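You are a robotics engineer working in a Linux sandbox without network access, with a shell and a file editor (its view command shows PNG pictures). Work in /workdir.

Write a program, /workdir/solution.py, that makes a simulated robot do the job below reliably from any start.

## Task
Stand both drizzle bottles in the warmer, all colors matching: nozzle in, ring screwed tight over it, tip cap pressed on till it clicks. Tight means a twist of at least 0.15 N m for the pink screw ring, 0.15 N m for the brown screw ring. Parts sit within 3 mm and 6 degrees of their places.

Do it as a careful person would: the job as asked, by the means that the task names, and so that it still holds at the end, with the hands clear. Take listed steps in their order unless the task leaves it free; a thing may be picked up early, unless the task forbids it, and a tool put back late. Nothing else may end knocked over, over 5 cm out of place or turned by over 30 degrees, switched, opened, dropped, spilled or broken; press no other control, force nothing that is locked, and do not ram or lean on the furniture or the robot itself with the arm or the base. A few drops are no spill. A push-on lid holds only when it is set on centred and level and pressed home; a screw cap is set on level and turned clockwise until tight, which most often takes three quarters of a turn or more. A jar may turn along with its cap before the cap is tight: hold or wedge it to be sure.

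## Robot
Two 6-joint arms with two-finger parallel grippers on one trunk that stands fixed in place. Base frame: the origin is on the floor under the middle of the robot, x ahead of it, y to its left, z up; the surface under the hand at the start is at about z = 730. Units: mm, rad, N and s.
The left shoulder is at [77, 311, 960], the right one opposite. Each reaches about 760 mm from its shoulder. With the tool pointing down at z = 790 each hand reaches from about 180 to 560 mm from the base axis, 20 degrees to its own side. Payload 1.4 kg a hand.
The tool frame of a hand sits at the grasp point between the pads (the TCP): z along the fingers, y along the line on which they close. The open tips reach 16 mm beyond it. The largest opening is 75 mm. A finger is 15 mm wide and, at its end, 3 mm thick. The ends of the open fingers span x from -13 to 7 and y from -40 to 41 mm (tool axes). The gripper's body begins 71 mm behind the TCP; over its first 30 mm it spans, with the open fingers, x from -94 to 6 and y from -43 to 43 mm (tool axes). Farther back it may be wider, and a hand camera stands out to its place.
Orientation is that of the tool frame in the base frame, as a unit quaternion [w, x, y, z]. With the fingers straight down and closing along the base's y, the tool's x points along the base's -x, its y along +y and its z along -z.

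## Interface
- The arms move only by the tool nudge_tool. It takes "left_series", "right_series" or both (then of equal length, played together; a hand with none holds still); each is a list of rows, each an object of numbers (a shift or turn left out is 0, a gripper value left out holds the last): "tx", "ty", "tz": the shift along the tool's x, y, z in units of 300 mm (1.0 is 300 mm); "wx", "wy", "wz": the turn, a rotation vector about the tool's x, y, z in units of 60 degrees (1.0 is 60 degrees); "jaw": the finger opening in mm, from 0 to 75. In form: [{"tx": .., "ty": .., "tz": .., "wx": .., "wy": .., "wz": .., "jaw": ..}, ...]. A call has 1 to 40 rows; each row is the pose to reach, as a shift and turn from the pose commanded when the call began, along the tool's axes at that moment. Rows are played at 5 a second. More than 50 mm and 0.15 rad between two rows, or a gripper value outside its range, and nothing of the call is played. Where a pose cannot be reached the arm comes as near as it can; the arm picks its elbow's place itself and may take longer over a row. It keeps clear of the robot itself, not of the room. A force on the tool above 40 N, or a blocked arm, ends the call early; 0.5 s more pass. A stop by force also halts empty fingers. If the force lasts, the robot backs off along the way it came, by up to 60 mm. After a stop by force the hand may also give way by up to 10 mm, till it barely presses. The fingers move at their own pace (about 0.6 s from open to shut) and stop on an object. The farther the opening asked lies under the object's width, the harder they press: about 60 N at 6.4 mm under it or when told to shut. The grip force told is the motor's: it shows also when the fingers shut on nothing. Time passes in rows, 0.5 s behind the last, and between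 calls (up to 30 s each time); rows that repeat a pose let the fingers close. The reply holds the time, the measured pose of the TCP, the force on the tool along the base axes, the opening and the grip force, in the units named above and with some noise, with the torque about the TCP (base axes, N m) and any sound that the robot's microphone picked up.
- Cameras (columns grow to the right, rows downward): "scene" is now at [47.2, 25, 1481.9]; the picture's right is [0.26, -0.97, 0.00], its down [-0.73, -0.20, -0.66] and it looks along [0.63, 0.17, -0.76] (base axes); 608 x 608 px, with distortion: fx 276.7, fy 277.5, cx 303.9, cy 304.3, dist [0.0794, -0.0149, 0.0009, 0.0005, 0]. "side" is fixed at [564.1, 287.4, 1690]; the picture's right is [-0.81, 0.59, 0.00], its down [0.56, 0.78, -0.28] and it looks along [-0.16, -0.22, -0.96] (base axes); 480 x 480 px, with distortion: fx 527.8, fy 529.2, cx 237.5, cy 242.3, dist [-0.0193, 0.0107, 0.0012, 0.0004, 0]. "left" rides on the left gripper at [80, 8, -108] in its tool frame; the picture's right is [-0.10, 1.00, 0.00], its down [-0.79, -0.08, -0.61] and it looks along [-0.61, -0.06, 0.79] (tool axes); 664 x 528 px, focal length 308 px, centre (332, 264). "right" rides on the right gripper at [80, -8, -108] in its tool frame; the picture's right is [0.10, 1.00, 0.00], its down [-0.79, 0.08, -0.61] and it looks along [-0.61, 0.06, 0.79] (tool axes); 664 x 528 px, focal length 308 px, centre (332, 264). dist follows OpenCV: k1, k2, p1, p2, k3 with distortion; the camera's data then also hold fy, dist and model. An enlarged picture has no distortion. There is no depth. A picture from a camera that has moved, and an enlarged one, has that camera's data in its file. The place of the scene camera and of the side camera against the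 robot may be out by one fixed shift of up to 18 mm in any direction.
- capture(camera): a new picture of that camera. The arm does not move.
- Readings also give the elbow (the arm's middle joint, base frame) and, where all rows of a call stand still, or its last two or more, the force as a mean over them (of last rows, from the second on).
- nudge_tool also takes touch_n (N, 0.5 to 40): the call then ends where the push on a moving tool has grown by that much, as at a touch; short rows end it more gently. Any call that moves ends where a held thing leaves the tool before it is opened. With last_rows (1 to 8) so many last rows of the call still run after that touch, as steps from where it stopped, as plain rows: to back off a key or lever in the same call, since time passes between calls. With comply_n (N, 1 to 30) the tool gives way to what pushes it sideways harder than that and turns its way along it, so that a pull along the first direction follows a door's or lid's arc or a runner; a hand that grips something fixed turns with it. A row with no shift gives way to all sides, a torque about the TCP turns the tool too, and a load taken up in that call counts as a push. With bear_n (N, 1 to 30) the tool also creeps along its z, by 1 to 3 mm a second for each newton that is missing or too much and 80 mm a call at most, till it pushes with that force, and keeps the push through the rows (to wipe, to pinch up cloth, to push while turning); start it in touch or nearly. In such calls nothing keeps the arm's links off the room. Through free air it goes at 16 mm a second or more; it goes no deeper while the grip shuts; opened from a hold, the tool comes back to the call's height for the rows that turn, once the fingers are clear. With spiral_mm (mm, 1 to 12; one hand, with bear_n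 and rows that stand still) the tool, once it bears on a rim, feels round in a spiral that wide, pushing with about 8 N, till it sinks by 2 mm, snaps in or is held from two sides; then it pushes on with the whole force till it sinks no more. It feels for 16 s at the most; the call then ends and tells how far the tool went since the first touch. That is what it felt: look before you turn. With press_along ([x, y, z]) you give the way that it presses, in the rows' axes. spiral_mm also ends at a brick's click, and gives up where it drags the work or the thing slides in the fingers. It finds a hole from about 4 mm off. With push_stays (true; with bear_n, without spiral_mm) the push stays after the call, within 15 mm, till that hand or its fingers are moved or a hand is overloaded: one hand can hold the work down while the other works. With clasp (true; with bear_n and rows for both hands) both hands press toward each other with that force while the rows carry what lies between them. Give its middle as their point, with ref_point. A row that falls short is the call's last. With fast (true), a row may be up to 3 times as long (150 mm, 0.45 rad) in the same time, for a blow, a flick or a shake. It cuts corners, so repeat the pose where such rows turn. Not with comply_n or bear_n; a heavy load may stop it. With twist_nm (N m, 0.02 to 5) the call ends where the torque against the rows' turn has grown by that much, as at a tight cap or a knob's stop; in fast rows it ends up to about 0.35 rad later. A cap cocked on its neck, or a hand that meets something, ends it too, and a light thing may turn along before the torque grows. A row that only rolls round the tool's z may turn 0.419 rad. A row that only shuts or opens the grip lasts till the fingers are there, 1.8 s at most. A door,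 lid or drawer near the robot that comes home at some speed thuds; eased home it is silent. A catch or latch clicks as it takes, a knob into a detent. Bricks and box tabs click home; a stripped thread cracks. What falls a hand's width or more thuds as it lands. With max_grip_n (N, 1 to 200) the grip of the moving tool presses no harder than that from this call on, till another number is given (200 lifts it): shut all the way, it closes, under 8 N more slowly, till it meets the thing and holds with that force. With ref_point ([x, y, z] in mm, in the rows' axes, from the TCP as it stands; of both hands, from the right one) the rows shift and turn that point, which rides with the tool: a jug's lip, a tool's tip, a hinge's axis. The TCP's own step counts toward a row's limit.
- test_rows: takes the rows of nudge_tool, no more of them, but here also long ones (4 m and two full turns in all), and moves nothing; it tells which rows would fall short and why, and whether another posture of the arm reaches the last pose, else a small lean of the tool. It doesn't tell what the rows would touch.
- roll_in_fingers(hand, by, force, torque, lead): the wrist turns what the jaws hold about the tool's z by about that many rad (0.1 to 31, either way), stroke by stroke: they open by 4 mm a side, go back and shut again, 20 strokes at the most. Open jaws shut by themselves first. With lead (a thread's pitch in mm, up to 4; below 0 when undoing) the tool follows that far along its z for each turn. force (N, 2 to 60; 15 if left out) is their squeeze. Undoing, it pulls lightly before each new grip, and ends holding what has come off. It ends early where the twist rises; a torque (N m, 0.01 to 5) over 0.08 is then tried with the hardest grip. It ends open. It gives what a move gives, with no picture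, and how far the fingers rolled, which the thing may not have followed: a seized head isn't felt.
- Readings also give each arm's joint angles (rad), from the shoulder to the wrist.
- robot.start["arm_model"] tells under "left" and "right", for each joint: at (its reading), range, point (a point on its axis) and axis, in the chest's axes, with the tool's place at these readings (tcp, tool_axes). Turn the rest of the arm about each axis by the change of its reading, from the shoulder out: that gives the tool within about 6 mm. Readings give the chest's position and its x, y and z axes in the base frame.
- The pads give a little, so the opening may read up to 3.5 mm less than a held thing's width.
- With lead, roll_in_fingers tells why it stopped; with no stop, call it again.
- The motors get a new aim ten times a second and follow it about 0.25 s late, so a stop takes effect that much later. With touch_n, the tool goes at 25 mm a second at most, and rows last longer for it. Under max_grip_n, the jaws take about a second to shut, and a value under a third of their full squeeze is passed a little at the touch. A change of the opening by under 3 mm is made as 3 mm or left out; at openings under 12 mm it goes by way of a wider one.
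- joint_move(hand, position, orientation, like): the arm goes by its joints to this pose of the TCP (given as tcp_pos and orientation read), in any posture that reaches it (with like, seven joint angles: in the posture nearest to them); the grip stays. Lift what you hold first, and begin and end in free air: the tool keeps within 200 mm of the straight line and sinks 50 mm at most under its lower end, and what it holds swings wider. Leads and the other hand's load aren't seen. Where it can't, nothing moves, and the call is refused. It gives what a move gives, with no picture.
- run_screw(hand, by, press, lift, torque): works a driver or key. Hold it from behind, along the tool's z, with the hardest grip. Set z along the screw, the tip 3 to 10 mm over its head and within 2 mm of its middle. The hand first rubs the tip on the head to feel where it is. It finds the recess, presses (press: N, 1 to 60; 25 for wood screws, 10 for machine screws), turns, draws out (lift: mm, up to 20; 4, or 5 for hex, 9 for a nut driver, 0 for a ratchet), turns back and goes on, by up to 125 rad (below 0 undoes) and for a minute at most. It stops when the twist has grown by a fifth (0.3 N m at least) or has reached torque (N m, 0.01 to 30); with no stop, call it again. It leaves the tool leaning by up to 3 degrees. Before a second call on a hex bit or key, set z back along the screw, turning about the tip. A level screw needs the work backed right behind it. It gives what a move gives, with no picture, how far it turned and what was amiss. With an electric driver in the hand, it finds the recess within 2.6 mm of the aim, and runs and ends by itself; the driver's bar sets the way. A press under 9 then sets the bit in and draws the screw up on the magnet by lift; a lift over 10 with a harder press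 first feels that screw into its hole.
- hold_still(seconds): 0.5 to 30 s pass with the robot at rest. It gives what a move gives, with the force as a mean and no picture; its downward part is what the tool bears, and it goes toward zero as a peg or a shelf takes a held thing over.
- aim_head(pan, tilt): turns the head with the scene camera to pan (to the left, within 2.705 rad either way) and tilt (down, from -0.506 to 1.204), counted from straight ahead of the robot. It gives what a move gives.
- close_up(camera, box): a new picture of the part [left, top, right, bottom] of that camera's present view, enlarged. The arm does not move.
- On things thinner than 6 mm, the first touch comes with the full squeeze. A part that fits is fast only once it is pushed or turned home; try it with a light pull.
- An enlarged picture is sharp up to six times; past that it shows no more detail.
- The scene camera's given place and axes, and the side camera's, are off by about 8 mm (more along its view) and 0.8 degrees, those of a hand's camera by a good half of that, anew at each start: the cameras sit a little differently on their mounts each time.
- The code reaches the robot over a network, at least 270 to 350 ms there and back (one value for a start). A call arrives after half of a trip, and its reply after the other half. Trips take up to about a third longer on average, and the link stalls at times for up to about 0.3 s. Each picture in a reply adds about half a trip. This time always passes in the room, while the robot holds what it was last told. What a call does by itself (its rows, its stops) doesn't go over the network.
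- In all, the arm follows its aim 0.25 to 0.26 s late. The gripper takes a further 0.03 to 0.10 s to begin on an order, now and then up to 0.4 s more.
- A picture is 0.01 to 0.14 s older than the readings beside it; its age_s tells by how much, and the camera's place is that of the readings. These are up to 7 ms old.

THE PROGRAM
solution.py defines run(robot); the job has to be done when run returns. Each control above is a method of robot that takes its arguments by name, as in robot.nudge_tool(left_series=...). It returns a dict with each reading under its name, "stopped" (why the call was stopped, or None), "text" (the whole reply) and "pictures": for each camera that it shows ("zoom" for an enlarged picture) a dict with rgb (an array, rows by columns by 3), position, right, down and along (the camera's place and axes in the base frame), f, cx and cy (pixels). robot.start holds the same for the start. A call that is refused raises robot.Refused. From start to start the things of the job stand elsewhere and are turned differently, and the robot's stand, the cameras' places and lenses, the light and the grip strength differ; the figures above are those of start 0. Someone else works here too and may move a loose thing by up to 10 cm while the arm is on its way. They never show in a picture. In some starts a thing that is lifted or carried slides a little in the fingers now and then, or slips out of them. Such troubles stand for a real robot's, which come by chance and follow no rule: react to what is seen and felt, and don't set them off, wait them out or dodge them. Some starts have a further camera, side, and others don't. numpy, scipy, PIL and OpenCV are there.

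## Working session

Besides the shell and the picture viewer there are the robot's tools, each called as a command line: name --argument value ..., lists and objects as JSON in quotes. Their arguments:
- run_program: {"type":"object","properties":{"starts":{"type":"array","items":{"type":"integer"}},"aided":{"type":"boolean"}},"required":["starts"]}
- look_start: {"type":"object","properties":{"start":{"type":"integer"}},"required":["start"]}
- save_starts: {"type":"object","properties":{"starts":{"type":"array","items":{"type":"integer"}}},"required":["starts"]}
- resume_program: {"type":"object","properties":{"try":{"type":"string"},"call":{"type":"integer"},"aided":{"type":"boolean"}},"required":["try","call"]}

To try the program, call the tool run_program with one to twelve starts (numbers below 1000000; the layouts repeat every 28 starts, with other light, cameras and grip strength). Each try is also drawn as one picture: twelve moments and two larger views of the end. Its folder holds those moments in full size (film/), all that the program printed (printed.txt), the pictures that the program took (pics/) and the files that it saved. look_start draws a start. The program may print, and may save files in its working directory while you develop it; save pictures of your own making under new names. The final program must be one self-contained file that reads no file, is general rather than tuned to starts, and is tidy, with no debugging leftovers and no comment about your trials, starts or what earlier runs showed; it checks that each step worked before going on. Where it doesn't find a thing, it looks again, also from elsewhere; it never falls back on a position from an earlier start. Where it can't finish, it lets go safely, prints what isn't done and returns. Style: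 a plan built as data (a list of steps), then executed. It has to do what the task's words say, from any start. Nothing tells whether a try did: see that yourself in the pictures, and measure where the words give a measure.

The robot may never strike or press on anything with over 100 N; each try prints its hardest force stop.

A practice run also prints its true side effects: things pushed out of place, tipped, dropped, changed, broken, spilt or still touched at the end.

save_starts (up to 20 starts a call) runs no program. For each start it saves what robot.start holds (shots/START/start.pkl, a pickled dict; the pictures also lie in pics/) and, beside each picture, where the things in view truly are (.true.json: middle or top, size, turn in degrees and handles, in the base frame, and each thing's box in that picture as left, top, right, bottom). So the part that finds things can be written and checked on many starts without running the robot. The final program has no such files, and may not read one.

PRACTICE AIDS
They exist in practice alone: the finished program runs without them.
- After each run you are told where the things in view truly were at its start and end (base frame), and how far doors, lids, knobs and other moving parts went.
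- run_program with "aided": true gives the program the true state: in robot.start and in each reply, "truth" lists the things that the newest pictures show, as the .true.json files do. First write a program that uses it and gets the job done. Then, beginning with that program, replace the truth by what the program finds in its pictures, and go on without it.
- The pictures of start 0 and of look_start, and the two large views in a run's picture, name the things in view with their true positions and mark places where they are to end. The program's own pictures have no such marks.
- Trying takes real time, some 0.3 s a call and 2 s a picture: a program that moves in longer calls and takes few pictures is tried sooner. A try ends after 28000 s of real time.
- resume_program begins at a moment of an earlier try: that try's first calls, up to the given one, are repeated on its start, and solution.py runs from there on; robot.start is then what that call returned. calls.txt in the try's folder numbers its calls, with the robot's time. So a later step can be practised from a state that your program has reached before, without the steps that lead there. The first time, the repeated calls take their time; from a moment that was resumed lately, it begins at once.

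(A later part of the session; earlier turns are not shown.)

run_program --starts '[429,433,434,435,436,422,423,424,428,431,444,437]' --aided false

```text
start 429: the program ran to its end; ended at 925 s after 421 calls; force stops 0; side effects: none; picture: runs/032_start429/film.png
truly, at the start (base frame, mm): bottle warmer middle [525.0, 141.0, 752.0], turned 36.0 degrees; pink drizzle bottle middle [511.0, 333.0, 788.0], turned -86.0 degrees; pink nozzle middle [560.0, -115.0, 755.0], turned 67.0 degrees; brown drizzle bottle middle [511.0, 413.0, 788.0], turned -86.0 degrees; brown nozzle middle [481.0, -146.0, 755.0], turned 67.0 degrees; pink screw ring middle [458.0, -201.0, 742.0], turned 67.0 degrees; pink tip cap middle [538.0, -170.0, 745.0], turned 67.0 degrees; brown screw ring middle [505.0, -91.0, 742.0], turned 67.0 degrees; brown tip cap middle [513.0, -225.0, 745.0], turned 67.0 degrees; nozzle tray middle [509.0, -158.0, 735.0], turned -113.0 degrees; bottle tray middle [509.0, 373.0, 735.0], turned -86.0 degrees
truly, at the end (base frame, mm): bottle warmer middle [524.0, 141.0, 752.0], turned 35.0 degrees; pink drizzle bottle middle [488.0, 114.0, 792.0], turned -145.0 degrees; pink nozzle middle [488.0, 114.0, 860.0], turned 79.0 degrees; brown drizzle bottle middle [561.0, 167.0, 792.0], turned -147.0 degrees; brown nozzle middle [561.0, 167.0, 860.0], turned 95.0 degrees; pink screw ring middle [488.0, 114.0, 844.0], turned 79.0 degrees; pink tip cap middle [488.0, 114.0, 876.0], turned 83.0 degrees; brown screw ring middle [561.0, 167.0, 844.0], turned 76.0 degrees; brown tip cap middle [561.0, 167.0, 876.0], turned 137.0 degrees; bottle tray middle [509.0, 373.0, 735.0], turned -86.0 degrees; nozzle tray middle [509.0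, -158.0, 735.0], turned -113.0 degrees
All done.

start 433: the program ran to its end; ended at 868 s after 384 calls; force stops 0; side effects: none; picture: runs/032_start433/film.png
truly, at the start (base frame, mm): bottle warmer middle [457.0, 177.0, 752.0], turned -147.0 degrees; pink drizzle bottle middle [489.0, 330.0, 788.0], turned -72.0 degrees; pink nozzle middle [529.0, -36.0, 755.0], turned 87.0 degrees; brown drizzle bottle middle [470.0, 407.0, 788.0], turned -72.0 degrees; brown nozzle middle [466.0, -93.0, 755.0], turned 87.0 degrees; pink screw ring middle [462.0, -153.0, 742.0], turned 87.0 degrees; pink tip cap middle [527.0, -96.0, 745.0], turned 87.0 degrees; brown screw ring middle [469.0, -33.0, 742.0], turned 87.0 degrees; brown tip cap middle [522.0, -156.0, 745.0], turned 87.0 degrees; nozzle tray middle [495.0, -94.0, 735.0], turned -93.0 degrees; bottle tray middle [477.0, 368.0, 735.0], turned -72.0 degrees
truly, at the end (base frame, mm): bottle warmer middle [457.0, 177.0, 752.0], turned -147.0 degrees; pink drizzle bottle middle [495.0, 202.0, 792.0], turned -148.0 degrees; pink nozzle middle [495.0, 201.0, 860.0], turned 101.0 degrees; brown drizzle bottle middle [419.0, 152.0, 792.0], turned -148.0 degrees; brown nozzle middle [419.0, 152.0, 860.0], turned 97.0 degrees; pink screw ring middle [495.0, 202.0, 844.0], turned 107.0 degrees; pink tip cap middle [495.0, 201.0, 876.0], turned 106.0 degrees; brown screw ring middle [419.0, 152.0, 844.0], turned 88.0 degrees; brown tip cap middle [419.0, 152.0, 876.0], turned 109.0 degrees; bottle tray middle [477.0, 368.0, 735.0], turned -72.0 degrees; nozzle tray middle [495.0, -94.0, 735.0], turned -93.0 degrees
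All done.

start 434: the program ran to its end; ended at 960 s after 415 calls; force stops 0; side effects: none; picture: runs/032_start434/film.png
truly, at the start (base frame, mm): bottle warmer middle [531.0, 102.0, 752.0], turned -3.0 degrees; pink drizzle bottle middle [487.0, 321.0, 788.0], turned -115.0 degrees; pink nozzle middle [507.0, -58.0, 755.0], turned 97.0 degrees; brown drizzle bottle middle [526.0, 391.0, 788.0], turned -115.0 degrees; brown nozzle middle [455.0, -125.0, 755.0], turned 97.0 degrees; pink screw ring middle [462.0, -185.0, 742.0], turned 97.0 degrees; pink tip cap middle [516.0, -118.0, 745.0], turned 97.0 degrees; brown screw ring middle [447.0, -66.0, 742.0], turned 97.0 degrees; brown tip cap middle [522.0, -177.0, 745.0], turned 97.0 degrees; nozzle tray middle [484.0, -122.0, 735.0], turned -83.0 degrees; bottle tray middle [504.0, 357.0, 735.0], turned -115.0 degrees
truly, at the end (base frame, mm): bottle warmer middle [531.0, 102.0, 752.0], turned -3.0 degrees; pink drizzle bottle middle [486.0, 104.0, 792.0], turned -94.0 degrees; pink nozzle middle [485.0, 105.0, 860.0], turned 106.0 degrees; brown drizzle bottle middle [576.0, 99.0, 792.0], turned 177.0 degrees; brown nozzle middle [576.0, 100.0, 860.0], turned 123.0 degrees; pink screw ring middle [486.0, 104.0, 844.0], turned 109.0 degrees; pink tip cap middle [485.0, 105.0, 876.0], turned 116.0 degrees; brown screw ring middle [576.0, 99.0, 844.0], turned 105.0 degrees; brown tip cap middle [576.0, 100.0, 876.0], turned 151.0 degrees; bottle tray middle [504.0, 357.0, 735.0], turned -115.0 degrees; nozzle tray middle [485.0, -122.0, 735.0], turned -83.0 degrees
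All done.

start 435: the program ran to its end; ended at 891 s after 405 calls; force stops 0; side effects: none; picture: runs/032_start435/film.png
truly, at the start (base frame, mm): bottle warmer middle [500.0, 171.0, 752.0], turned 152.0 degrees; pink drizzle bottle middle [454.0, 355.0, 788.0], turned -113.0 degrees; pink nozzle middle [508.0, -37.0, 755.0], turned 99.0 degrees; brown drizzle bottle middle [490.0, 427.0, 788.0], turned -113.0 degrees; brown nozzle middle [458.0, -105.0, 755.0], turned 99.0 degrees; pink screw ring middle [467.0, -164.0, 742.0], turned 99.0 degrees; pink tip cap middle [519.0, -96.0, 745.0], turned 99.0 degrees; brown screw ring middle [449.0, -46.0, 742.0], turned 99.0 degrees; brown tip cap middle [526.0, -155.0, 745.0], turned 99.0 degrees; nozzle tray middle [488.0, -101.0, 735.0], turned -81.0 degrees; bottle tray middle [470.0, 392.0, 735.0], turned -113.0 degrees
truly, at the end (base frame, mm): bottle warmer middle [500.0, 171.0, 752.0], turned 152.0 degrees; pink drizzle bottle middle [540.0, 150.0, 792.0], turned 152.0 degrees; pink nozzle middle [540.0, 150.0, 860.0], turned 108.0 degrees; brown drizzle bottle middle [460.0, 193.0, 792.0], turned -118.0 degrees; brown nozzle middle [461.0, 193.0, 860.0], turned 119.0 degrees; pink screw ring middle [540.0, 150.0, 844.0], turned 80.0 degrees; pink tip cap middle [540.0, 150.0, 876.0], turned 124.0 degrees; brown screw ring middle [460.0, 193.0, 844.0], turned 108.0 degrees; brown tip cap middle [461.0, 193.0, 876.0], turned 129.0 degrees; bottle tray middle [470.0, 392.0, 735.0], turned -113.0 degrees; nozzle tray middle [488.0, -101.0, 735.0], turned -81.0 degrees
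Setback (screw the pink ring tight): the pink ring is not where it was
All done.

start 436: the program ran to its end; ended at 986 s after 433 calls; force stops 0; side effects: none; picture: runs/032_start436/film.png
truly, at the start (base frame, mm): bottle warmer middle [454.0, 175.0, 752.0], turned -40.0 degrees; pink drizzle bottle middle [484.0, 364.0, 788.0], turned -104.0 degrees; pink nozzle middle [532.0, -42.0, 755.0], turned 84.0 degrees; brown drizzle bottle middle [508.0, 440.0, 788.0], turned -104.0 degrees; brown nozzle middle [466.0, -96.0, 755.0], turned 84.0 degrees; pink screw ring middle [460.0, -156.0, 742.0], turned 84.0 degrees; pink tip cap middle [528.0, -102.0, 745.0], turned 84.0 degrees; brown screw ring middle [472.0, -37.0, 742.0], turned 84.0 degrees; brown tip cap middle [520.0, -162.0, 745.0], turned 84.0 degrees; nozzle tray middle [496.0, -99.0, 735.0], turned -96.0 degrees; bottle tray middle [494.0, 403.0, 735.0], turned -104.0 degrees
truly, at the end (base frame, mm): bottle warmer middle [454.0, 175.0, 752.0], turned -41.0 degrees; pink drizzle bottle middle [420.0, 204.0, 792.0], turned -132.0 degrees; pink nozzle middle [421.0, 204.0, 860.0], turned 102.0 degrees; brown drizzle bottle middle [489.0, 146.0, 792.0], turned 138.0 degrees; brown nozzle middle [489.0, 146.0, 860.0], turned 107.0 degrees; pink screw ring middle [420.0, 204.0, 844.0], turned 110.0 degrees; pink tip cap middle [421.0, 204.0, 876.0], turned 114.0 degrees; brown screw ring middle [489.0, 146.0, 844.0], turned 92.0 degrees; brown tip cap middle [489.0, 146.0, 876.0], turned 144.0 degrees; bottle tray middle [494.0, 403.0, 735.0], turned -104.0 degrees; nozzle tray middle [496.0, -99.0, 735.0], turned -96.0 degrees
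Setback (screw the brown ring tight): the brown ring is not where it was
All done.

start 422: the program ran to its end; ended at 876 s after 394 calls; force stops 0; side effects: none; picture: runs/032_start422/film.png
truly, at the start (base frame, mm): bottle warmer middle [530.0, 132.0, 752.0], turned -20.0 degrees; pink drizzle bottle middle [467.0, 334.0, 788.0], turned -120.0 degrees; pink nozzle middle [526.0, 8.0, 755.0], turned 90.0 degrees; brown drizzle bottle middle [512.0, 400.0, 788.0], turned -120.0 degrees; brown nozzle middle [466.0, -51.0, 755.0], turned 90.0 degrees; pink screw ring middle [466.0, -111.0, 742.0], turned 90.0 degrees; pink tip cap middle [528.0, -52.0, 745.0], turned 90.0 degrees; brown screw ring middle [466.0, 9.0, 742.0], turned 90.0 degrees; brown tip cap middle [526.0, -112.0, 745.0], turned 90.0 degrees; nozzle tray middle [496.0, -51.0, 735.0], turned -90.0 degrees; bottle tray middle [487.0, 368.0, 735.0], turned -120.0 degrees
truly, at the end (base frame, mm): bottle warmer middle [530.0, 133.0, 752.0], turned -21.0 degrees; pink drizzle bottle middle [488.0, 149.0, 792.0], turned -113.0 degrees; pink nozzle middle [488.0, 149.0, 860.0], turned 101.0 degrees; brown drizzle bottle middle [572.0, 117.0, 792.0], turned 158.0 degrees; brown nozzle middle [572.0, 117.0, 860.0], turned 105.0 degrees; pink screw ring middle [488.0, 149.0, 844.0], turned 102.0 degrees; pink tip cap middle [488.0, 149.0, 876.0], turned 105.0 degrees; brown screw ring middle [572.0, 117.0, 844.0], turned 85.0 degrees; brown tip cap middle [572.0, 117.0, 876.0], turned 112.0 degrees; bottle tray middle [487.0, 368.0, 735.0], turned -120.0 degrees; nozzle tray middle [496.0, -51.0, 735.0], turned -90.0 degrees
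Setback (screw the brown ring tight): the brown ring is not where it was
All done.

start 423: the program ran to its end; ended at 902 s after 395 calls; force stops 0; side effects: none; picture: runs/032_start423/film.png
truly, at the start (base frame, mm): bottle warmer middle [507.0, 165.0, 752.0], turned 179.0 degrees; pink drizzle bottle middle [532.0, 377.0, 788.0], turned -91.0 degrees; pink nozzle middle [528.0, -49.0, 755.0], turned 87.0 degrees; brown drizzle bottle middle [539.0, 457.0, 788.0], turned -91.0 degrees; brown nozzle middle [465.0, -106.0, 755.0], turned 87.0 degrees; pink screw ring middle [462.0, -166.0, 742.0], turned 87.0 degrees; pink tip cap middle [527.0, -109.0, 745.0], turned 87.0 degrees; brown screw ring middle [468.0, -46.0, 742.0], turned 87.0 degrees; brown tip cap middle [522.0, -168.0, 745.0], turned 87.0 degrees; nozzle tray middle [495.0, -107.0, 735.0], turned -93.0 degrees; bottle tray middle [533.0, 417.0, 735.0], turned -91.0 degrees
truly, at the end (base frame, mm): bottle warmer middle [507.0, 165.0, 752.0], turned 179.0 degrees; pink drizzle bottle middle [552.0, 164.0, 792.0], turned -91.0 degrees; pink nozzle middle [552.0, 164.0, 860.0], turned 112.0 degrees; brown drizzle bottle middle [462.0, 165.0, 792.0], turned -91.0 degrees; brown nozzle middle [462.0, 165.0, 860.0], turned 107.0 degrees; pink screw ring middle [552.0, 164.0, 844.0], turned 103.0 degrees; pink tip cap middle [552.0, 164.0, 876.0], turned 122.0 degrees; brown screw ring middle [462.0, 165.0, 844.0], turned 95.0 degrees; brown tip cap middle [462.0, 165.0, 876.0], turned 113.0 degrees; bottle tray middle [533.0, 417.0, 735.0], turned -91.0 degrees; nozzle tray middle [495.0, -107.0, 735.0], turned -93.0 degrees
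All done.

start 424: the program ran to its end; ended at 934 s after 426 calls; force stops 0; side effects: none; picture: runs/032_start424/film.png
truly, at the start (base frame, mm): bottle warmer middle [513.0, 113.0, 752.0], turned -179.0 degrees; pink drizzle bottle middle [491.0, 373.0, 788.0], turned -103.0 degrees; pink nozzle middle [525.0, -48.0, 755.0], turned 91.0 degrees; brown drizzle bottle middle [513.0, 450.0, 788.0], turned -103.0 degrees; brown nozzle middle [466.0, -109.0, 755.0], turned 91.0 degrees; pink screw ring middle [468.0, -169.0, 742.0], turned 91.0 degrees; pink tip cap middle [528.0, -108.0, 745.0], turned 91.0 degrees; brown screw ring middle [465.0, -49.0, 742.0], turned 91.0 degrees; brown tip cap middle [528.0, -168.0, 745.0], turned 91.0 degrees; nozzle tray middle [496.0, -108.0, 735.0], turned -89.0 degrees; bottle tray middle [499.0, 412.0, 735.0], turned -103.0 degrees
truly, at the end (base frame, mm): bottle warmer middle [513.0, 113.0, 752.0], turned -179.0 degrees; pink drizzle bottle middle [558.0, 114.0, 792.0], turned -91.0 degrees; pink nozzle middle [558.0, 114.0, 860.0], turned 113.0 degrees; brown drizzle bottle middle [468.0, 112.0, 792.0], turned -90.0 degrees; brown nozzle middle [468.0, 112.0, 860.0], turned 110.0 degrees; pink screw ring middle [558.0, 114.0, 844.0], turned 107.0 degrees; pink tip cap middle [558.0, 114.0, 876.0], turned 110.0 degrees; brown screw ring middle [468.0, 112.0, 844.0], turned 92.0 degrees; brown tip cap middle [468.0, 112.0, 876.0], turned 142.0 degrees; bottle tray middle [499.0, 412.0, 735.0], turned -103.0 degrees; nozzle tray middle [497.0, -108.0, 735.0], turned -89.0 degrees
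All done.

start 428: the program ran to its end; ended at 884 s after 405 calls; force stops 0; side effects: none; picture: runs/032_start428/film.png
truly, at the start (base frame, mm): bottle warmer middle [528.0, 164.0, 752.0], turned 140.0 degrees; pink drizzle bottle middle [516.0, 383.0, 788.0], turned -91.0 degrees; pink nozzle middle [518.0, -4.0, 755.0], turned 99.0 degrees; brown drizzle bottle middle [522.0, 463.0, 788.0], turned -91.0 degrees; brown nozzle middle [467.0, -73.0, 755.0], turned 99.0 degrees; pink screw ring middle [477.0, -132.0, 742.0], turned 99.0 degrees; pink tip cap middle [529.0, -63.0, 745.0], turned 99.0 degrees; brown screw ring middle [458.0, -13.0, 742.0], turned 99.0 degrees; brown tip cap middle [536.0, -123.0, 745.0], turned 99.0 degrees; nozzle tray middle [497.0, -68.0, 735.0], turned -81.0 degrees; bottle tray middle [517.0, 423.0, 735.0], turned -91.0 degrees
truly, at the end (base frame, mm): bottle warmer middle [527.0, 164.0, 752.0], turned 140.0 degrees; pink drizzle bottle middle [562.0, 135.0, 792.0], turned -132.0 degrees; pink nozzle middle [561.0, 135.0, 860.0], turned 106.0 degrees; brown drizzle bottle middle [493.0, 193.0, 792.0], turned -132.0 degrees; brown nozzle middle [493.0, 192.0, 860.0], turned 125.0 degrees; pink screw ring middle [562.0, 135.0, 844.0], turned 107.0 degrees; pink tip cap middle [561.0, 135.0, 876.0], turned 116.0 degrees; brown screw ring middle [493.0, 193.0, 844.0], turned 115.0 degrees; brown tip cap middle [493.0, 192.0, 876.0], turned 127.0 degrees; bottle tray middle [517.0, 423.0, 735.0], turned -91.0 degrees; nozzle tray middle [497.0, -68.0, 735.0], turned -81.0 degrees
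All done.

start 431: the program ran to its end; ended at 972 s after 433 calls; force stops 0; side effects: none; picture: runs/032_start431/film.png
truly, at the start (base frame, mm): bottle warmer middle [512.0, 120.0, 752.0], turned -78.0 degrees; pink drizzle bottle middle [536.0, 286.0, 788.0], turned -83.0 degrees; pink nozzle middle [550.0, -40.0, 755.0], turned 93.0 degrees; brown drizzle bottle middle [532.0, 366.0, 788.0], turned -83.0 degrees; brown nozzle middle [493.0, -103.0, 755.0], turned 93.0 degrees; pink screw ring middle [496.0, -163.0, 742.0], turned 93.0 degrees; pink tip cap middle [555.0, -100.0, 745.0], turned 93.0 degrees; brown screw ring middle [490.0, -43.0, 742.0], turned 93.0 degrees; brown tip cap middle [556.0, -160.0, 745.0], turned 93.0 degrees; nozzle tray middle [523.0, -101.0, 735.0], turned -87.0 degrees; bottle tray middle [532.0, 325.0, 735.0], turned -83.0 degrees
truly, at the end (base frame, mm): bottle warmer middle [511.0, 120.0, 752.0], turned -79.0 degrees; pink drizzle bottle middle [502.0, 164.0, 792.0], turned -79.0 degrees; pink nozzle middle [502.0, 163.0, 860.0], turned 109.0 degrees; brown drizzle bottle middle [521.0, 75.0, 792.0], turned -80.0 degrees; brown nozzle middle [521.0, 75.0, 860.0], turned 107.0 degrees; pink screw ring middle [502.0, 164.0, 844.0], turned 106.0 degrees; pink tip cap middle [502.0, 163.0, 876.0], turned 114.0 degrees; brown screw ring middle [521.0, 75.0, 844.0], turned 87.0 degrees; brown tip cap middle [521.0, 75.0, 876.0], turned 144.0 degrees; bottle tray middle [532.0, 325.0, 735.0], turned -83.0 degrees; nozzle tray middle [523.0, -101.0, 735.0], turned -87.0 degrees
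All done.

start 444: the program ran to its end; ended at 1121 s after 500 calls; force stops 0; side effects: none; picture: runs/032_start444/film.png
truly, at the start (base frame, mm): bottle warmer middle [514.0, 87.0, 752.0], turned -165.0 degrees; pink drizzle bottle middle [529.0, 247.0, 788.0], turned -84.0 degrees; pink nozzle middle [520.0, -132.0, 755.0], turned 100.0 degrees; brown drizzle bottle middle [527.0, 327.0, 788.0], turned -84.0 degrees; brown nozzle middle [472.0, -202.0, 755.0], turned 100.0 degrees; pink screw ring middle [483.0, -261.0, 742.0], turned 100.0 degrees; pink tip cap middle [533.0, -191.0, 745.0], turned 100.0 degrees; brown screw ring middle [461.0, -143.0, 742.0], turned 100.0 degrees; brown tip cap middle [542.0, -250.0, 745.0], turned 100.0 degrees; bottle tray middle [526.0, 287.0, 735.0], turned -84.0 degrees; nozzle tray middle [501.0, -197.0, 735.0], turned -80.0 degrees
truly, at the end (base frame, mm): bottle warmer middle [514.0, 89.0, 752.0], turned -166.0 degrees; pink drizzle bottle middle [558.0, 99.0, 792.0], turned -77.0 degrees; pink nozzle middle [558.0, 99.0, 860.0], turned 108.0 degrees; brown drizzle bottle middle [470.0, 78.0, 792.0], turned -77.0 degrees; brown nozzle middle [470.0, 78.0, 860.0], turned 124.0 degrees; pink screw ring middle [558.0, 99.0, 844.0], turned 131.0 degrees; pink tip cap middle [558.0, 99.0, 876.0], turned 161.0 degrees; brown screw ring middle [470.0, 78.0, 844.0], turned 108.0 degrees; brown tip cap middle [470.0, 78.0, 876.0], turned 168.0 degrees; nozzle tray middle [501.0, -197.0, 735.0], turned -80.0 degrees; bottle tray middle [525.0, 287.0, 735.0], turned -84.0 degrees
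Setback (screw the pink ring tight): the pink ring is not where it was
All done.

start 437: the program ran to its end; ended at 871 s after 401 calls; force stops 0; side effects: none; picture: runs/032_start437/film.png
truly, at the start (base frame, mm): bottle warmer middle [532.0, 146.0, 752.0], turned -99.0 degrees; pink drizzle bottle middle [465.0, 312.0, 788.0], turned -107.0 degrees; pink nozzle middle [535.0, -3.0, 755.0], turned 96.0 degrees; brown drizzle bottle middle [493.0, 387.0, 788.0], turned -107.0 degrees; brown nozzle middle [482.0, -69.0, 755.0], turned 96.0 degrees; pink screw ring middle [488.0, -128.0, 742.0], turned 96.0 degrees; pink tip cap middle [543.0, -62.0, 745.0], turned 96.0 degrees; brown screw ring middle [475.0, -9.0, 742.0], turned 96.0 degrees; brown tip cap middle [548.0, -122.0, 745.0], turned 96.0 degrees; nozzle tray middle [511.0, -65.0, 735.0], turned -84.0 degrees; bottle tray middle [476.0, 350.0, 735.0], turned -107.0 degrees
truly, at the end (base frame, mm): bottle warmer middle [532.0, 146.0, 752.0], turned -100.0 degrees; pink drizzle bottle middle [540.0, 190.0, 792.0], turned -100.0 degrees; pink nozzle middle [540.0, 191.0, 860.0], turned 113.0 degrees; brown drizzle bottle middle [524.0, 101.0, 792.0], turned 170.0 degrees; brown nozzle middle [524.0, 101.0, 860.0], turned 124.0 degrees; pink screw ring middle [540.0, 190.0, 844.0], turned 117.0 degrees; pink tip cap middle [540.0, 191.0, 876.0], turned 128.0 degrees; brown screw ring middle [524.0, 101.0, 844.0], turned 102.0 degrees; brown tip cap middle [524.0, 101.0, 876.0], turned 128.0 degrees; bottle tray middle [476.0, 350.0, 735.0], turned -107.0 degrees; nozzle tray middle [511.0, -66.0, 735.0], turned -84.0 degrees
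All done.
```

run_program --starts '[560,561,565,566]' --aided false

```text
start 560: the program ran to its end; ended at 911 s after 395 calls; force stops 0; side effects: none; picture: runs/033_start560/film.png
truly, at the start (base frame, mm): bottle warmer middle [487.0, 169.0, 752.0], turned 123.0 degrees; pink drizzle bottle middle [505.0, 345.0, 788.0], turned -54.0 degrees; pink nozzle middle [538.0, -27.0, 755.0], turned 92.0 degrees; brown drizzle bottle middle [461.0, 412.0, 788.0], turned -54.0 degrees; brown nozzle middle [481.0, -90.0, 755.0], turned 92.0 degrees; pink screw ring middle [483.0, -150.0, 742.0], turned 92.0 degrees; pink tip cap middle [543.0, -87.0, 745.0], turned 92.0 degrees; brown screw ring middle [478.0, -30.0, 742.0], turned 92.0 degrees; brown tip cap middle [543.0, -147.0, 745.0], turned 92.0 degrees; bottle tray middle [481.0, 377.0, 735.0], turned -54.0 degrees; nozzle tray middle [511.0, -89.0, 735.0], turned -88.0 degrees
truly, at the end (base frame, mm): bottle warmer middle [487.0, 168.0, 752.0], turned 122.0 degrees; pink drizzle bottle middle [510.0, 130.0, 792.0], turned -59.0 degrees; pink nozzle middle [510.0, 130.0, 860.0], turned 109.0 degrees; brown drizzle bottle middle [463.0, 206.0, 792.0], turned -148.0 degrees; brown nozzle middle [463.0, 206.0, 860.0], turned 107.0 degrees; pink screw ring middle [510.0, 130.0, 844.0], turned 103.0 degrees; pink tip cap middle [510.0, 130.0, 876.0], turned 113.0 degrees; brown screw ring middle [463.0, 206.0, 844.0], turned 103.0 degrees; brown tip cap middle [463.0, 206.0, 876.0], turned 118.0 degrees; bottle tray middle [481.0, 377.0, 735.0], turned -54.0 degrees; nozzle tray middle [511.0, -88.0, 735.0], turned -88.0 degrees
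Setback (screw the brown ring tight): the brown ring is not where it was
All done.

start 561: the program ran to its end; ended at 892 s after 404 calls; force stops 0; side effects: none; picture: runs/033_start561/film.png
truly, at the start (base frame, mm): bottle warmer middle [478.0, 179.0, 752.0], turned 50.0 degrees; pink drizzle bottle middle [529.0, 347.0, 788.0], turned -96.0 degrees; pink nozzle middle [495.0, -15.0, 755.0], turned 107.0 degrees; brown drizzle bottle middle [543.0, 426.0, 788.0], turned -96.0 degrees; brown nozzle middle [456.0, -90.0, 755.0], turned 107.0 degrees; pink screw ring middle [473.0, -148.0, 742.0], turned 107.0 degrees; pink tip cap middle [515.0, -72.0, 745.0], turned 107.0 degrees; brown screw ring middle [438.0, -33.0, 742.0], turned 107.0 degrees; brown tip cap middle [531.0, -130.0, 745.0], turned 107.0 degrees; nozzle tray middle [484.0, -81.0, 735.0], turned -73.0 degrees; bottle tray middle [533.0, 387.0, 735.0], turned -96.0 degrees
truly, at the end (base frame, mm): bottle warmer middle [478.0, 179.0, 752.0], turned 50.0 degrees; pink drizzle bottle middle [450.0, 145.0, 792.0], turned -132.0 degrees; pink nozzle middle [449.0, 145.0, 860.0], turned 116.0 degrees; brown drizzle bottle middle [508.0, 213.0, 792.0], turned -132.0 degrees; brown nozzle middle [508.0, 214.0, 860.0], turned 144.0 degrees; pink screw ring middle [450.0, 145.0, 844.0], turned 122.0 degrees; pink tip cap middle [449.0, 145.0, 876.0], turned 125.0 degrees; brown screw ring middle [508.0, 213.0, 844.0], turned 126.0 degrees; brown tip cap middle [508.0, 214.0, 876.0], turned 144.0 degrees; bottle tray middle [533.0, 387.0, 735.0], turned -96.0 degrees; nozzle tray middle [484.0, -81.0, 735.0], turned -73.0 degrees
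All done.

start 565: the program ran to its end; ended at 845 s after 374 calls; force stops 0; side effects: none; picture: runs/033_start565/film.png
truly, at the start (base frame, mm): bottle warmer middle [476.0, 122.0, 752.0], turned 162.0 degrees; pink drizzle bottle middle [502.0, 349.0, 788.0], turned -68.0 degrees; pink nozzle middle [515.0, -20.0, 755.0], turned 95.0 degrees; brown drizzle bottle middle [476.0, 424.0, 788.0], turned -68.0 degrees; brown nozzle middle [460.0, -85.0, 755.0], turned 95.0 degrees; pink screw ring middle [465.0, -145.0, 742.0], turned 95.0 degrees; pink tip cap middle [522.0, -80.0, 745.0], turned 95.0 degrees; brown screw ring middle [455.0, -25.0, 742.0], turned 95.0 degrees; brown tip cap middle [525.0, -140.0, 745.0], turned 95.0 degrees; bottle tray middle [486.0, 386.0, 735.0], turned -68.0 degrees; nozzle tray middle [490.0, -83.0, 735.0], turned -85.0 degrees
truly, at the end (base frame, mm): bottle warmer middle [476.0, 122.0, 752.0], turned 161.0 degrees; pink drizzle bottle middle [520.0, 107.0, 792.0], turned -109.0 degrees; pink nozzle middle [519.0, 107.0, 860.0], turned 109.0 degrees; brown drizzle bottle middle [434.0, 136.0, 792.0], turned -109.0 degrees; brown nozzle middle [434.0, 136.0, 860.0], turned 97.0 degrees; pink screw ring middle [520.0, 107.0, 844.0], turned 112.0 degrees; pink tip cap middle [519.0, 107.0, 876.0], turned 120.0 degrees; brown screw ring middle [434.0, 136.0, 844.0], turned 102.0 degrees; brown tip cap middle [434.0, 136.0, 876.0], turned 124.0 degrees; bottle tray middle [486.0, 386.0, 735.0], turned -68.0 degrees; nozzle tray middle [490.0, -83.0, 735.0], turned -85.0 degrees
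All done.

start 566: the program ran to its end; ended at 858 s after 385 calls; force stops 0; side effects: none; picture: runs/033_start566/film.png
truly, at the start (base frame, mm): bottle warmer middle [476.0, 203.0, 752.0], turned -160.0 degrees; pink drizzle bottle middle [523.0, 378.0, 788.0], turned -80.0 degrees; pink nozzle middle [495.0, -19.0, 755.0], turned 108.0 degrees; brown drizzle bottle middle [515.0, 458.0, 788.0], turned -80.0 degrees; brown nozzle middle [456.0, -94.0, 755.0], turned 108.0 degrees; pink screw ring middle [474.0, -152.0, 742.0], turned 108.0 degrees; pink tip cap middle [515.0, -76.0, 745.0], turned 108.0 degrees; brown screw ring middle [438.0, -37.0, 742.0], turned 108.0 degrees; brown tip cap middle [531.0, -133.0, 745.0], turned 108.0 degrees; nozzle tray middle [485.0, -85.0, 735.0], turned -72.0 degrees; bottle tray middle [516.0, 418.0, 735.0], turned -80.0 degrees
truly, at the end (base frame, mm): bottle warmer middle [475.0, 203.0, 752.0], turned -160.0 degrees; pink drizzle bottle middle [518.0, 219.0, 792.0], turned -71.0 degrees; pink nozzle middle [518.0, 219.0, 860.0], turned 133.0 degrees; brown drizzle bottle middle [434.0, 188.0, 792.0], turned -71.0 degrees; brown nozzle middle [434.0, 188.0, 860.0], turned 133.0 degrees; pink screw ring middle [518.0, 219.0, 844.0], turned 133.0 degrees; pink tip cap middle [518.0, 219.0, 876.0], turned 138.0 degrees; brown screw ring middle [434.0, 188.0, 844.0], turned 129.0 degrees; brown tip cap middle [434.0, 188.0, 876.0], turned 135.0 degrees; bottle tray middle [516.0, 418.0, 735.0], turned -80.0 degrees; nozzle tray middle [485.0, -85.0, 735.0], turned -72.0 degrees
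All done.
```

run_program --starts '[567,570,572,578,579,580,581,582,583,585,586,587]' --aided false

```text
start 567: the program ran to its end; ended at 873 s after 387 calls; force stops 0; side effects: none; picture: runs/034_start567/film.png
truly, at the start (base frame, mm): bottle warmer middle [456.0, 162.0, 752.0], turned -76.0 degrees; pink drizzle bottle middle [525.0, 317.0, 788.0], turned -84.0 degrees; pink nozzle middle [506.0, -33.0, 755.0], turned 111.0 degrees; brown drizzle bottle middle [521.0, 397.0, 788.0], turned -84.0 degrees; brown nozzle middle [471.0, -110.0, 755.0], turned 111.0 degrees; pink screw ring middle [493.0, -166.0, 742.0], turned 111.0 degrees; pink tip cap middle [529.0, -88.0, 745.0], turned 111.0 degrees; brown screw ring middle [450.0, -54.0, 742.0], turned 111.0 degrees; brown tip cap middle [549.0, -145.0, 745.0], turned 111.0 degrees; nozzle tray middle [499.0, -100.0, 735.0], turned -69.0 degrees; bottle tray middle [521.0, 357.0, 735.0], turned -84.0 degrees
truly, at the end (base frame, mm): bottle warmer middle [456.0, 162.0, 752.0], turned -77.0 degrees; pink drizzle bottle middle [445.0, 206.0, 792.0], turned -79.0 degrees; pink nozzle middle [445.0, 206.0, 860.0], turned 128.0 degrees; brown drizzle bottle middle [466.0, 118.0, 792.0], turned -78.0 degrees; brown nozzle middle [467.0, 118.0, 860.0], turned 132.0 degrees; pink screw ring middle [445.0, 206.0, 844.0], turned 132.0 degrees; pink tip cap middle [445.0, 206.0, 876.0], turned 134.0 degrees; brown screw ring middle [466.0, 118.0, 844.0], turned 119.0 degrees; brown tip cap middle [467.0, 118.0, 876.0], turned 124.0 degrees; bottle tray middle [521.0, 357.0, 735.0], turned -84.0 degrees; nozzle tray middle [500.0, -100.0, 735.0], turned -69.0 degrees
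Setback (press the brown cap on): the brown cap is not where it was
All done.

start 570: the program ran to its end; ended at 935 s after 419 calls; force stops 0; side effects: none; picture: runs/034_start570/film.png
truly, at the start (base frame, mm): bottle warmer middle [498.0, 190.0, 752.0], turned -179.0 degrees; pink drizzle bottle middle [514.0, 378.0, 788.0], turned -79.0 degrees; pink nozzle middle [539.0, -24.0, 755.0], turned 100.0 degrees; brown drizzle bottle middle [504.0, 457.0, 788.0], turned -79.0 degrees; brown nozzle middle [491.0, -94.0, 755.0], turned 100.0 degrees; pink screw ring middle [501.0, -153.0, 742.0], turned 100.0 degrees; pink tip cap middle [552.0, -83.0, 745.0], turned 100.0 degrees; brown screw ring middle [480.0, -35.0, 742.0], turned 100.0 degrees; brown tip cap middle [560.0, -142.0, 745.0], turned 100.0 degrees; nozzle tray middle [520.0, -89.0, 735.0], turned -80.0 degrees; bottle tray middle [507.0, 417.0, 735.0], turned -79.0 degrees
truly, at the end (base frame, mm): bottle warmer middle [498.0, 190.0, 752.0], turned -179.0 degrees; pink drizzle bottle middle [543.0, 191.0, 792.0], turned -89.0 degrees; pink nozzle middle [543.0, 191.0, 860.0], turned 127.0 degrees; brown drizzle bottle middle [454.0, 190.0, 792.0], turned -91.0 degrees; brown nozzle middle [454.0, 190.0, 860.0], turned 121.0 degrees; pink screw ring middle [543.0, 191.0, 844.0], turned 128.0 degrees; pink tip cap middle [543.0, 191.0, 876.0], turned 130.0 degrees; brown screw ring middle [454.0, 190.0, 844.0], turned 108.0 degrees; brown tip cap middle [454.0, 190.0, 876.0], turned 166.0 degrees; bottle tray middle [507.0, 417.0, 735.0], turned -79.0 degrees; nozzle tray middle [520.0, -89.0, 735.0], turned -80.0 degrees
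Setback (press the pink cap on): the pink cap is not where it was
All done.

start 572: the program ran to its end; ended at 875 s after 408 calls; force stops 0; side effects: none; picture: runs/034_start572/film.png
truly, at the start (base frame, mm): bottle warmer middle [473.0, 180.0, 752.0], turned -80.0 degrees; pink drizzle bottle middle [489.0, 369.0, 788.0], turned -85.0 degrees; pink nozzle middle [508.0, -46.0, 755.0], turned 95.0 degrees; brown drizzle bottle middle [487.0, 450.0, 788.0], turned -85.0 degrees; brown nozzle middle [454.0, -111.0, 755.0], turned 95.0 degrees; pink screw ring middle [460.0, -171.0, 742.0], turned 95.0 degrees; pink tip cap middle [516.0, -106.0, 745.0], turned 95.0 degrees; brown screw ring middle [449.0, -51.0, 742.0], turned 95.0 degrees; brown tip cap middle [519.0, -165.0, 745.0], turned 95.0 degrees; nozzle tray middle [484.0, -108.0, 735.0], turned -85.0 degrees; bottle tray middle [486.0, 409.0, 735.0], turned -85.0 degrees
truly, at the end (base frame, mm): bottle warmer middle [471.0, 179.0, 752.0], turned -81.0 degrees; pink drizzle bottle middle [465.0, 224.0, 792.0], turned -82.0 degrees; pink nozzle middle [465.0, 224.0, 860.0], turned 122.0 degrees; brown drizzle bottle middle [479.0, 135.0, 792.0], turned -82.0 degrees; brown nozzle middle [478.0, 135.0, 860.0], turned 115.0 degrees; pink screw ring middle [465.0, 224.0, 844.0], turned 125.0 degrees; pink tip cap middle [465.0, 224.0, 876.0], turned 129.0 degrees; brown screw ring middle [479.0, 135.0, 844.0], turned 105.0 degrees; brown tip cap middle [478.0, 135.0, 876.0], turned 128.0 degrees; bottle tray middle [486.0, 409.0, 735.0], turned -85.0 degrees; nozzle tray middle [484.0, -108.0, 735.0], turned -85.0 degrees
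All done.

start 578: the program ran to its end; ended at 897 s after 386 calls; force stops 0; side effects: none; picture: runs/034_start578/film.png
truly, at the start (base frame, mm): bottle warmer middle [452.0, 157.0, 752.0], turned 151.0 degrees; pink drizzle bottle middle [507.0, 327.0, 788.0], turned -71.0 degrees; pink nozzle middle [536.0, -17.0, 755.0], turned 88.0 degrees; brown drizzle bottle middle [486.0, 404.0, 788.0], turned -71.0 degrees; brown nozzle middle [474.0, -75.0, 755.0], turned 88.0 degrees; pink screw ring middle [471.0, -135.0, 742.0], turned 88.0 degrees; pink tip cap middle [536.0, -77.0, 745.0], turned 88.0 degrees; brown screw ring middle [476.0, -15.0, 742.0], turned 88.0 degrees; brown tip cap middle [531.0, -137.0, 745.0], turned 88.0 degrees; nozzle tray middle [504.0, -76.0, 735.0], turned -92.0 degrees; bottle tray middle [494.0, 365.0, 735.0], turned -71.0 degrees
truly, at the end (base frame, mm): bottle warmer middle [452.0, 157.0, 752.0], turned 151.0 degrees; pink drizzle bottle middle [491.0, 135.0, 792.0], turned -120.0 degrees; pink nozzle middle [492.0, 135.0, 860.0], turned 97.0 degrees; brown drizzle bottle middle [413.0, 178.0, 792.0], turned -119.0 degrees; brown nozzle middle [413.0, 178.0, 860.0], turned 102.0 degrees; pink screw ring middle [491.0, 135.0, 844.0], turned 104.0 degrees; pink tip cap middle [492.0, 135.0, 876.0], turned 111.0 degrees; brown screw ring middle [413.0, 178.0, 844.0], turned 100.0 degrees; brown tip cap middle [413.0, 178.0, 876.0], turned 108.0 degrees; bottle tray middle [494.0, 365.0, 735.0], turned -71.0 degrees; nozzle tray middle [504.0, -76.0, 735.0], turned -92.0 degrees
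Setback (screw the brown ring tight): the brown ring is not where it was
All done.

start 579: the program ran to its end; ended at 929 s after 431 calls; force stops 0; side effects: none; picture: runs/034_start579/film.png
truly, at the start (base frame, mm): bottle warmer middle [489.0, 122.0, 752.0], turned -69.0 degrees; pink drizzle bottle middle [507.0, 323.0, 788.0], turned -84.0 degrees; pink nozzle middle [521.0, -64.0, 755.0], turned 93.0 degrees; brown drizzle bottle middle [504.0, 403.0, 788.0], turned -84.0 degrees; brown nozzle middle [465.0, -127.0, 755.0], turned 93.0 degrees; pink screw ring middle [468.0, -187.0, 742.0], turned 93.0 degrees; pink tip cap middle [527.0, -123.0, 745.0], turned 93.0 degrees; brown screw ring middle [461.0, -67.0, 742.0], turned 93.0 degrees; brown tip cap middle [528.0, -183.0, 745.0], turned 93.0 degrees; nozzle tray middle [495.0, -125.0, 735.0], turned -87.0 degrees; bottle tray middle [503.0, 363.0, 735.0], turned -84.0 degrees
truly, at the end (base frame, mm): bottle warmer middle [488.0, 121.0, 752.0], turned -71.0 degrees; pink drizzle bottle middle [473.0, 163.0, 792.0], turned -73.0 degrees; pink nozzle middle [473.0, 163.0, 860.0], turned 104.0 degrees; brown drizzle bottle middle [503.0, 78.0, 792.0], turned -162.0 degrees; brown nozzle middle [503.0, 78.0, 860.0], turned 120.0 degrees; pink screw ring middle [473.0, 163.0, 844.0], turned 112.0 degrees; pink tip cap middle [473.0, 163.0, 876.0], turned 114.0 degrees; brown screw ring middle [503.0, 78.0, 844.0], turned 95.0 degrees; brown tip cap middle [503.0, 78.0, 876.0], turned 163.0 degrees; bottle tray middle [503.0, 363.0, 735.0], turned -84.0 degrees; nozzle tray middle [495.0, -125.0, 735.0], turned -87.0 degrees
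All done.

start 580: the program ran to its end; ended at 823 s after 366 calls; force stops 0; side effects: none; picture: runs/034_start580/film.png
truly, at the start (base frame, mm): bottle warmer middle [452.0, 178.0, 752.0], turned -67.0 degrees; pink drizzle bottle middle [549.0, 382.0, 788.0], turned -87.0 degrees; pink nozzle middle [505.0, -31.0, 755.0], turned 96.0 degrees; brown drizzle bottle middle [550.0, 462.0, 788.0], turned -87.0 degrees; brown nozzle middle [452.0, -97.0, 755.0], turned 96.0 degrees; pink screw ring middle [459.0, -157.0, 742.0], turned 96.0 degrees; pink tip cap middle [514.0, -90.0, 745.0], turned 96.0 degrees; brown screw ring middle [445.0, -37.0, 742.0], turned 96.0 degrees; brown tip cap middle [518.0, -150.0, 745.0], turned 96.0 degrees; nozzle tray middle [482.0, -94.0, 735.0], turned -84.0 degrees; bottle tray middle [547.0, 422.0, 735.0], turned -87.0 degrees
truly, at the end (base frame, mm): bottle warmer middle [452.0, 178.0, 752.0], turned -68.0 degrees; pink drizzle bottle middle [436.0, 219.0, 792.0], turned -68.0 degrees; pink nozzle middle [436.0, 219.0, 860.0], turned 131.0 degrees; brown drizzle bottle middle [470.0, 136.0, 792.0], turned -69.0 degrees; brown nozzle middle [470.0, 135.0, 860.0], turned 125.0 degrees; pink screw ring middle [436.0, 219.0, 844.0], turned 129.0 degrees; pink tip cap middle [436.0, 219.0, 876.0], turned 124.0 degrees; brown screw ring middle [470.0, 136.0, 844.0], turned 105.0 degrees; brown tip cap middle [470.0, 135.0, 876.0], turned 125.0 degrees; bottle tray middle [547.0, 422.0, 735.0], turned -87.0 degrees; nozzle tray middle [482.0, -94.0, 735.0], turned -84.0 degrees
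All done.

start 581: the program ran to its end; ended at 837 s after 372 calls; force stops 0; side effects: none; picture: runs/034_start581/film.png
truly, at the start (base frame, mm): bottle warmer middle [453.0, 176.0, 752.0], turned -150.0 degrees; pink drizzle bottle middle [503.0, 365.0, 788.0], turned -82.0 degrees; pink nozzle middle [525.0, -19.0, 755.0], turned 94.0 degrees; brown drizzle bottle middle [496.0, 445.0, 788.0], turned -82.0 degrees; brown nozzle middle [469.0, -82.0, 755.0], turned 94.0 degrees; pink screw ring middle [473.0, -142.0, 742.0], turned 94.0 degrees; pink tip cap middle [531.0, -78.0, 745.0], turned 94.0 degrees; brown screw ring middle [465.0, -23.0, 742.0], turned 94.0 degrees; brown tip cap middle [533.0, -138.0, 745.0], turned 94.0 degrees; bottle tray middle [497.0, 405.0, 735.0], turned -82.0 degrees; nozzle tray middle [499.0, -80.0, 735.0], turned -86.0 degrees
truly, at the end (base frame, mm): bottle warmer middle [453.0, 176.0, 752.0], turned -150.0 degrees; pink drizzle bottle middle [492.0, 198.0, 792.0], turned -62.0 degrees; pink nozzle middle [492.0, 199.0, 860.0], turned 113.0 degrees; brown drizzle bottle middle [414.0, 153.0, 792.0], turned -151.0 degrees; brown nozzle middle [414.0, 154.0, 860.0], turned 108.0 degrees; pink screw ring middle [492.0, 198.0, 844.0], turned 118.0 degrees; pink tip cap middle [492.0, 199.0, 876.0], turned 133.0 degrees; brown screw ring middle [414.0, 153.0, 844.0], turned 100.0 degrees; brown tip cap middle [414.0, 154.0, 876.0], turned 113.0 degrees; bottle tray middle [497.0, 405.0, 735.0], turned -82.0 degrees; nozzle tray middle [499.0, -80.0, 735.0], turned -86.0 degrees
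All done.

start 582: the program ran to its end; ended at 894 s after 397 calls; force stops 0; side effects: none; picture: runs/034_start582/film.png
truly, at the start (base frame, mm): bottle warmer middle [503.0, 149.0, 752.0], turned -60.0 degrees; pink drizzle bottle middle [532.0, 336.0, 788.0], turned -87.0 degrees; pink nozzle middle [522.0, -37.0, 755.0], turned 96.0 degrees; brown drizzle bottle middle [532.0, 416.0, 788.0], turned -87.0 degrees; brown nozzle middle [468.0, -103.0, 755.0], turned 96.0 degrees; pink screw ring middle [474.0, -162.0, 742.0], turned 96.0 degrees; pink tip cap middle [530.0, -97.0, 745.0], turned 96.0 degrees; brown screw ring middle [463.0, -43.0, 742.0], turned 96.0 degrees; brown tip cap middle [534.0, -156.0, 745.0], turned 96.0 degrees; nozzle tray middle [498.0, -100.0, 735.0], turned -84.0 degrees; bottle tray middle [530.0, 376.0, 735.0], turned -87.0 degrees
truly, at the end (base frame, mm): bottle warmer middle [503.0, 149.0, 752.0], turned -60.0 degrees; pink drizzle bottle middle [480.0, 188.0, 792.0], turned -152.0 degrees; pink nozzle middle [480.0, 188.0, 860.0], turned 107.0 degrees; brown drizzle bottle middle [525.0, 110.0, 792.0], turned -151.0 degrees; brown nozzle middle [525.0, 110.0, 860.0], turned 119.0 degrees; pink screw ring middle [480.0, 188.0, 844.0], turned 112.0 degrees; pink tip cap middle [480.0, 188.0, 876.0], turned 122.0 degrees; brown screw ring middle [525.0, 110.0, 844.0], turned 103.0 degrees; brown tip cap middle [525.0, 110.0, 876.0], turned 126.0 degrees; bottle tray middle [530.0, 376.0, 735.0], turned -87.0 degrees; nozzle tray middle [498.0, -100.0, 735.0], turned -84.0 degrees
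All done.

start 583: the program ran to its end; ended at 892 s after 397 calls; force stops 0; side effects: none; picture: runs/034_start583/film.png
truly, at the start (base frame, mm): bottle warmer middle [449.0, 204.0, 752.0], turned 163.0 degrees; pink drizzle bottle middle [537.0, 381.0, 788.0], turned -74.0 degrees; pink nozzle middle [500.0, -4.0, 755.0], turned 111.0 degrees; brown drizzle bottle middle [519.0, 459.0, 788.0], turned -74.0 degrees; brown nozzle middle [466.0, -82.0, 755.0], turned 111.0 degrees; pink screw ring middle [487.0, -138.0, 742.0], turned 111.0 degrees; pink tip cap middle [523.0, -59.0, 745.0], turned 111.0 degrees; brown screw ring middle [444.0, -26.0, 742.0], turned 111.0 degrees; brown tip cap middle [543.0, -116.0, 745.0], turned 111.0 degrees; nozzle tray middle [493.0, -71.0, 735.0], turned -69.0 degrees; bottle tray middle [525.0, 419.0, 735.0], turned -74.0 degrees
truly, at the end (base frame, mm): bottle warmer middle [448.0, 204.0, 752.0], turned 163.0 degrees; pink drizzle bottle middle [492.0, 191.0, 792.0], turned -108.0 degrees; pink nozzle middle [492.0, 190.0, 860.0], turned 127.0 degrees; brown drizzle bottle middle [405.0, 217.0, 792.0], turned -107.0 degrees; brown nozzle middle [406.0, 217.0, 860.0], turned 145.0 degrees; pink screw ring middle [492.0, 191.0, 844.0], turned 132.0 degrees; pink tip cap middle [492.0, 190.0, 876.0], turned 133.0 degrees; brown screw ring middle [405.0, 217.0, 844.0], turned 133.0 degrees; brown tip cap middle [406.0, 217.0, 876.0], turned 132.0 degrees; bottle tray middle [525.0, 419.0, 735.0], turned -74.0 degrees; nozzle tray middle [493.0, -71.0, 735.0], turned -69.0 degrees
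All done.

start 585: the program ran to its end; ended at 880 s after 381 calls; force stops 0; side effects: none; picture: runs/034_start585/film.png
truly, at the start (base frame, mm): bottle warmer middle [487.0, 159.0, 752.0], turned -92.0 degrees; pink drizzle bottle middle [463.0, 342.0, 788.0], turned -86.0 degrees; pink nozzle middle [538.0, -14.0, 755.0], turned 83.0 degrees; brown drizzle bottle middle [463.0, 422.0, 788.0], turned -86.0 degrees; brown nozzle middle [472.0, -66.0, 755.0], turned 83.0 degrees; pink screw ring middle [465.0, -126.0, 742.0], turned 83.0 degrees; pink tip cap middle [533.0, -74.0, 745.0], turned 83.0 degrees; brown screw ring middle [479.0, -7.0, 742.0], turned 83.0 degrees; brown tip cap middle [524.0, -133.0, 745.0], turned 83.0 degrees; nozzle tray middle [501.0, -70.0, 735.0], turned -97.0 degrees; bottle tray middle [460.0, 382.0, 735.0], turned -86.0 degrees
truly, at the end (base frame, mm): bottle warmer middle [487.0, 159.0, 752.0], turned -92.0 degrees; pink drizzle bottle middle [489.0, 204.0, 792.0], turned -92.0 degrees; pink nozzle middle [489.0, 204.0, 860.0], turned 130.0 degrees; brown drizzle bottle middle [485.0, 114.0, 792.0], turned -92.0 degrees; brown nozzle middle [486.0, 113.0, 860.0], turned 105.0 degrees; pink screw ring middle [489.0, 204.0, 844.0], turned 109.0 degrees; pink tip cap middle [489.0, 204.0, 876.0], turned 111.0 degrees; brown screw ring middle [485.0, 114.0, 844.0], turned 91.0 degrees; brown tip cap middle [486.0, 113.0, 876.0], turned 104.0 degrees; bottle tray middle [460.0, 382.0, 735.0], turned -86.0 degrees; nozzle tray middle [502.0, -70.0, 735.0], turned -97.0 degrees
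All done.

start 586: the program ran to its end; ended at 915 s after 415 calls; force stops 0; side effects: none; picture: runs/034_start586/film.png
truly, at the start (base frame, mm): bottle warmer middle [444.0, 148.0, 752.0], turned -174.0 degrees; pink drizzle bottle middle [519.0, 311.0, 788.0], turned -67.0 degrees; pink nozzle middle [531.0, -36.0, 755.0], turned 86.0 degrees; brown drizzle bottle middle [493.0, 387.0, 788.0], turned -67.0 degrees; brown nozzle middle [466.0, -91.0, 755.0], turned 86.0 degrees; pink screw ring middle [462.0, -151.0, 742.0], turned 86.0 degrees; pink tip cap middle [528.0, -96.0, 745.0], turned 86.0 degrees; brown screw ring middle [471.0, -32.0, 742.0], turned 86.0 degrees; brown tip cap middle [522.0, -156.0, 745.0], turned 86.0 degrees; nozzle tray middle [496.0, -94.0, 735.0], turned -94.0 degrees; bottle tray middle [504.0, 348.0, 735.0], turned -67.0 degrees
truly, at the end (base frame, mm): bottle warmer middle [444.0, 148.0, 752.0], turned -175.0 degrees; pink drizzle bottle middle [489.0, 152.0, 792.0], turned -85.0 degrees; pink nozzle middle [489.0, 152.0, 860.0], turned 95.0 degrees; brown drizzle bottle middle [399.0, 143.0, 792.0], turned -85.0 degrees; brown nozzle middle [400.0, 143.0, 860.0], turned 113.0 degrees; pink screw ring middle [489.0, 152.0, 844.0], turned 100.0 degrees; pink tip cap middle [489.0, 152.0, 876.0], turned 100.0 degrees; brown screw ring middle [399.0, 143.0, 844.0], turned 91.0 degrees; brown tip cap middle [400.0, 143.0, 876.0], turned 107.0 degrees; bottle tray middle [504.0, 348.0, 735.0], turned -67.0 degrees; nozzle tray middle [496.0, -94.0, 735.0], turned -94.0 degrees
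All done.

start 587: the program ran to its end; ended at 884 s after 393 calls; force stops 0; side effects: none; picture: runs/034_start587/film.png
truly, at the start (base frame, mm): bottle warmer middle [527.0, 154.0, 752.0], turned 86.0 degrees; pink drizzle bottle middle [466.0, 358.0, 788.0], turned -107.0 degrees; pink nozzle middle [537.0, 3.0, 755.0], turned 89.0 degrees; brown drizzle bottle middle [494.0, 433.0, 788.0], turned -107.0 degrees; brown nozzle middle [476.0, -56.0, 755.0], turned 89.0 degrees; pink screw ring middle [475.0, -116.0, 742.0], turned 89.0 degrees; pink tip cap middle [538.0, -57.0, 745.0], turned 89.0 degrees; brown screw ring middle [477.0, 4.0, 742.0], turned 89.0 degrees; brown tip cap middle [535.0, -117.0, 745.0], turned 89.0 degrees; nozzle tray middle [506.0, -56.0, 735.0], turned -91.0 degrees; bottle tray middle [477.0, 396.0, 735.0], turned -107.0 degrees
truly, at the end (base frame, mm): bottle warmer middle [527.0, 154.0, 752.0], turned 86.0 degrees; pink drizzle bottle middle [524.0, 109.0, 792.0], turned -96.0 degrees; pink nozzle middle [524.0, 109.0, 860.0], turned 94.0 degrees; brown drizzle bottle middle [530.0, 198.0, 792.0], turned -95.0 degrees; brown nozzle middle [530.0, 198.0, 860.0], turned 85.0 degrees; pink screw ring middle [524.0, 109.0, 844.0], turned 95.0 degrees; pink tip cap middle [524.0, 109.0, 876.0], turned 97.0 degrees; brown screw ring middle [530.0, 198.0, 844.0], turned 103.0 degrees; brown tip cap middle [530.0, 198.0, 876.0], turned 112.0 degrees; bottle tray middle [477.0, 396.0, 735.0], turned -107.0 degrees; nozzle tray middle [506.0, -56.0, 735.0], turned -91.0 degrees
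Setback (put the brown nozzle in its bottle): the brown nozzle is not where it was
All done.
```

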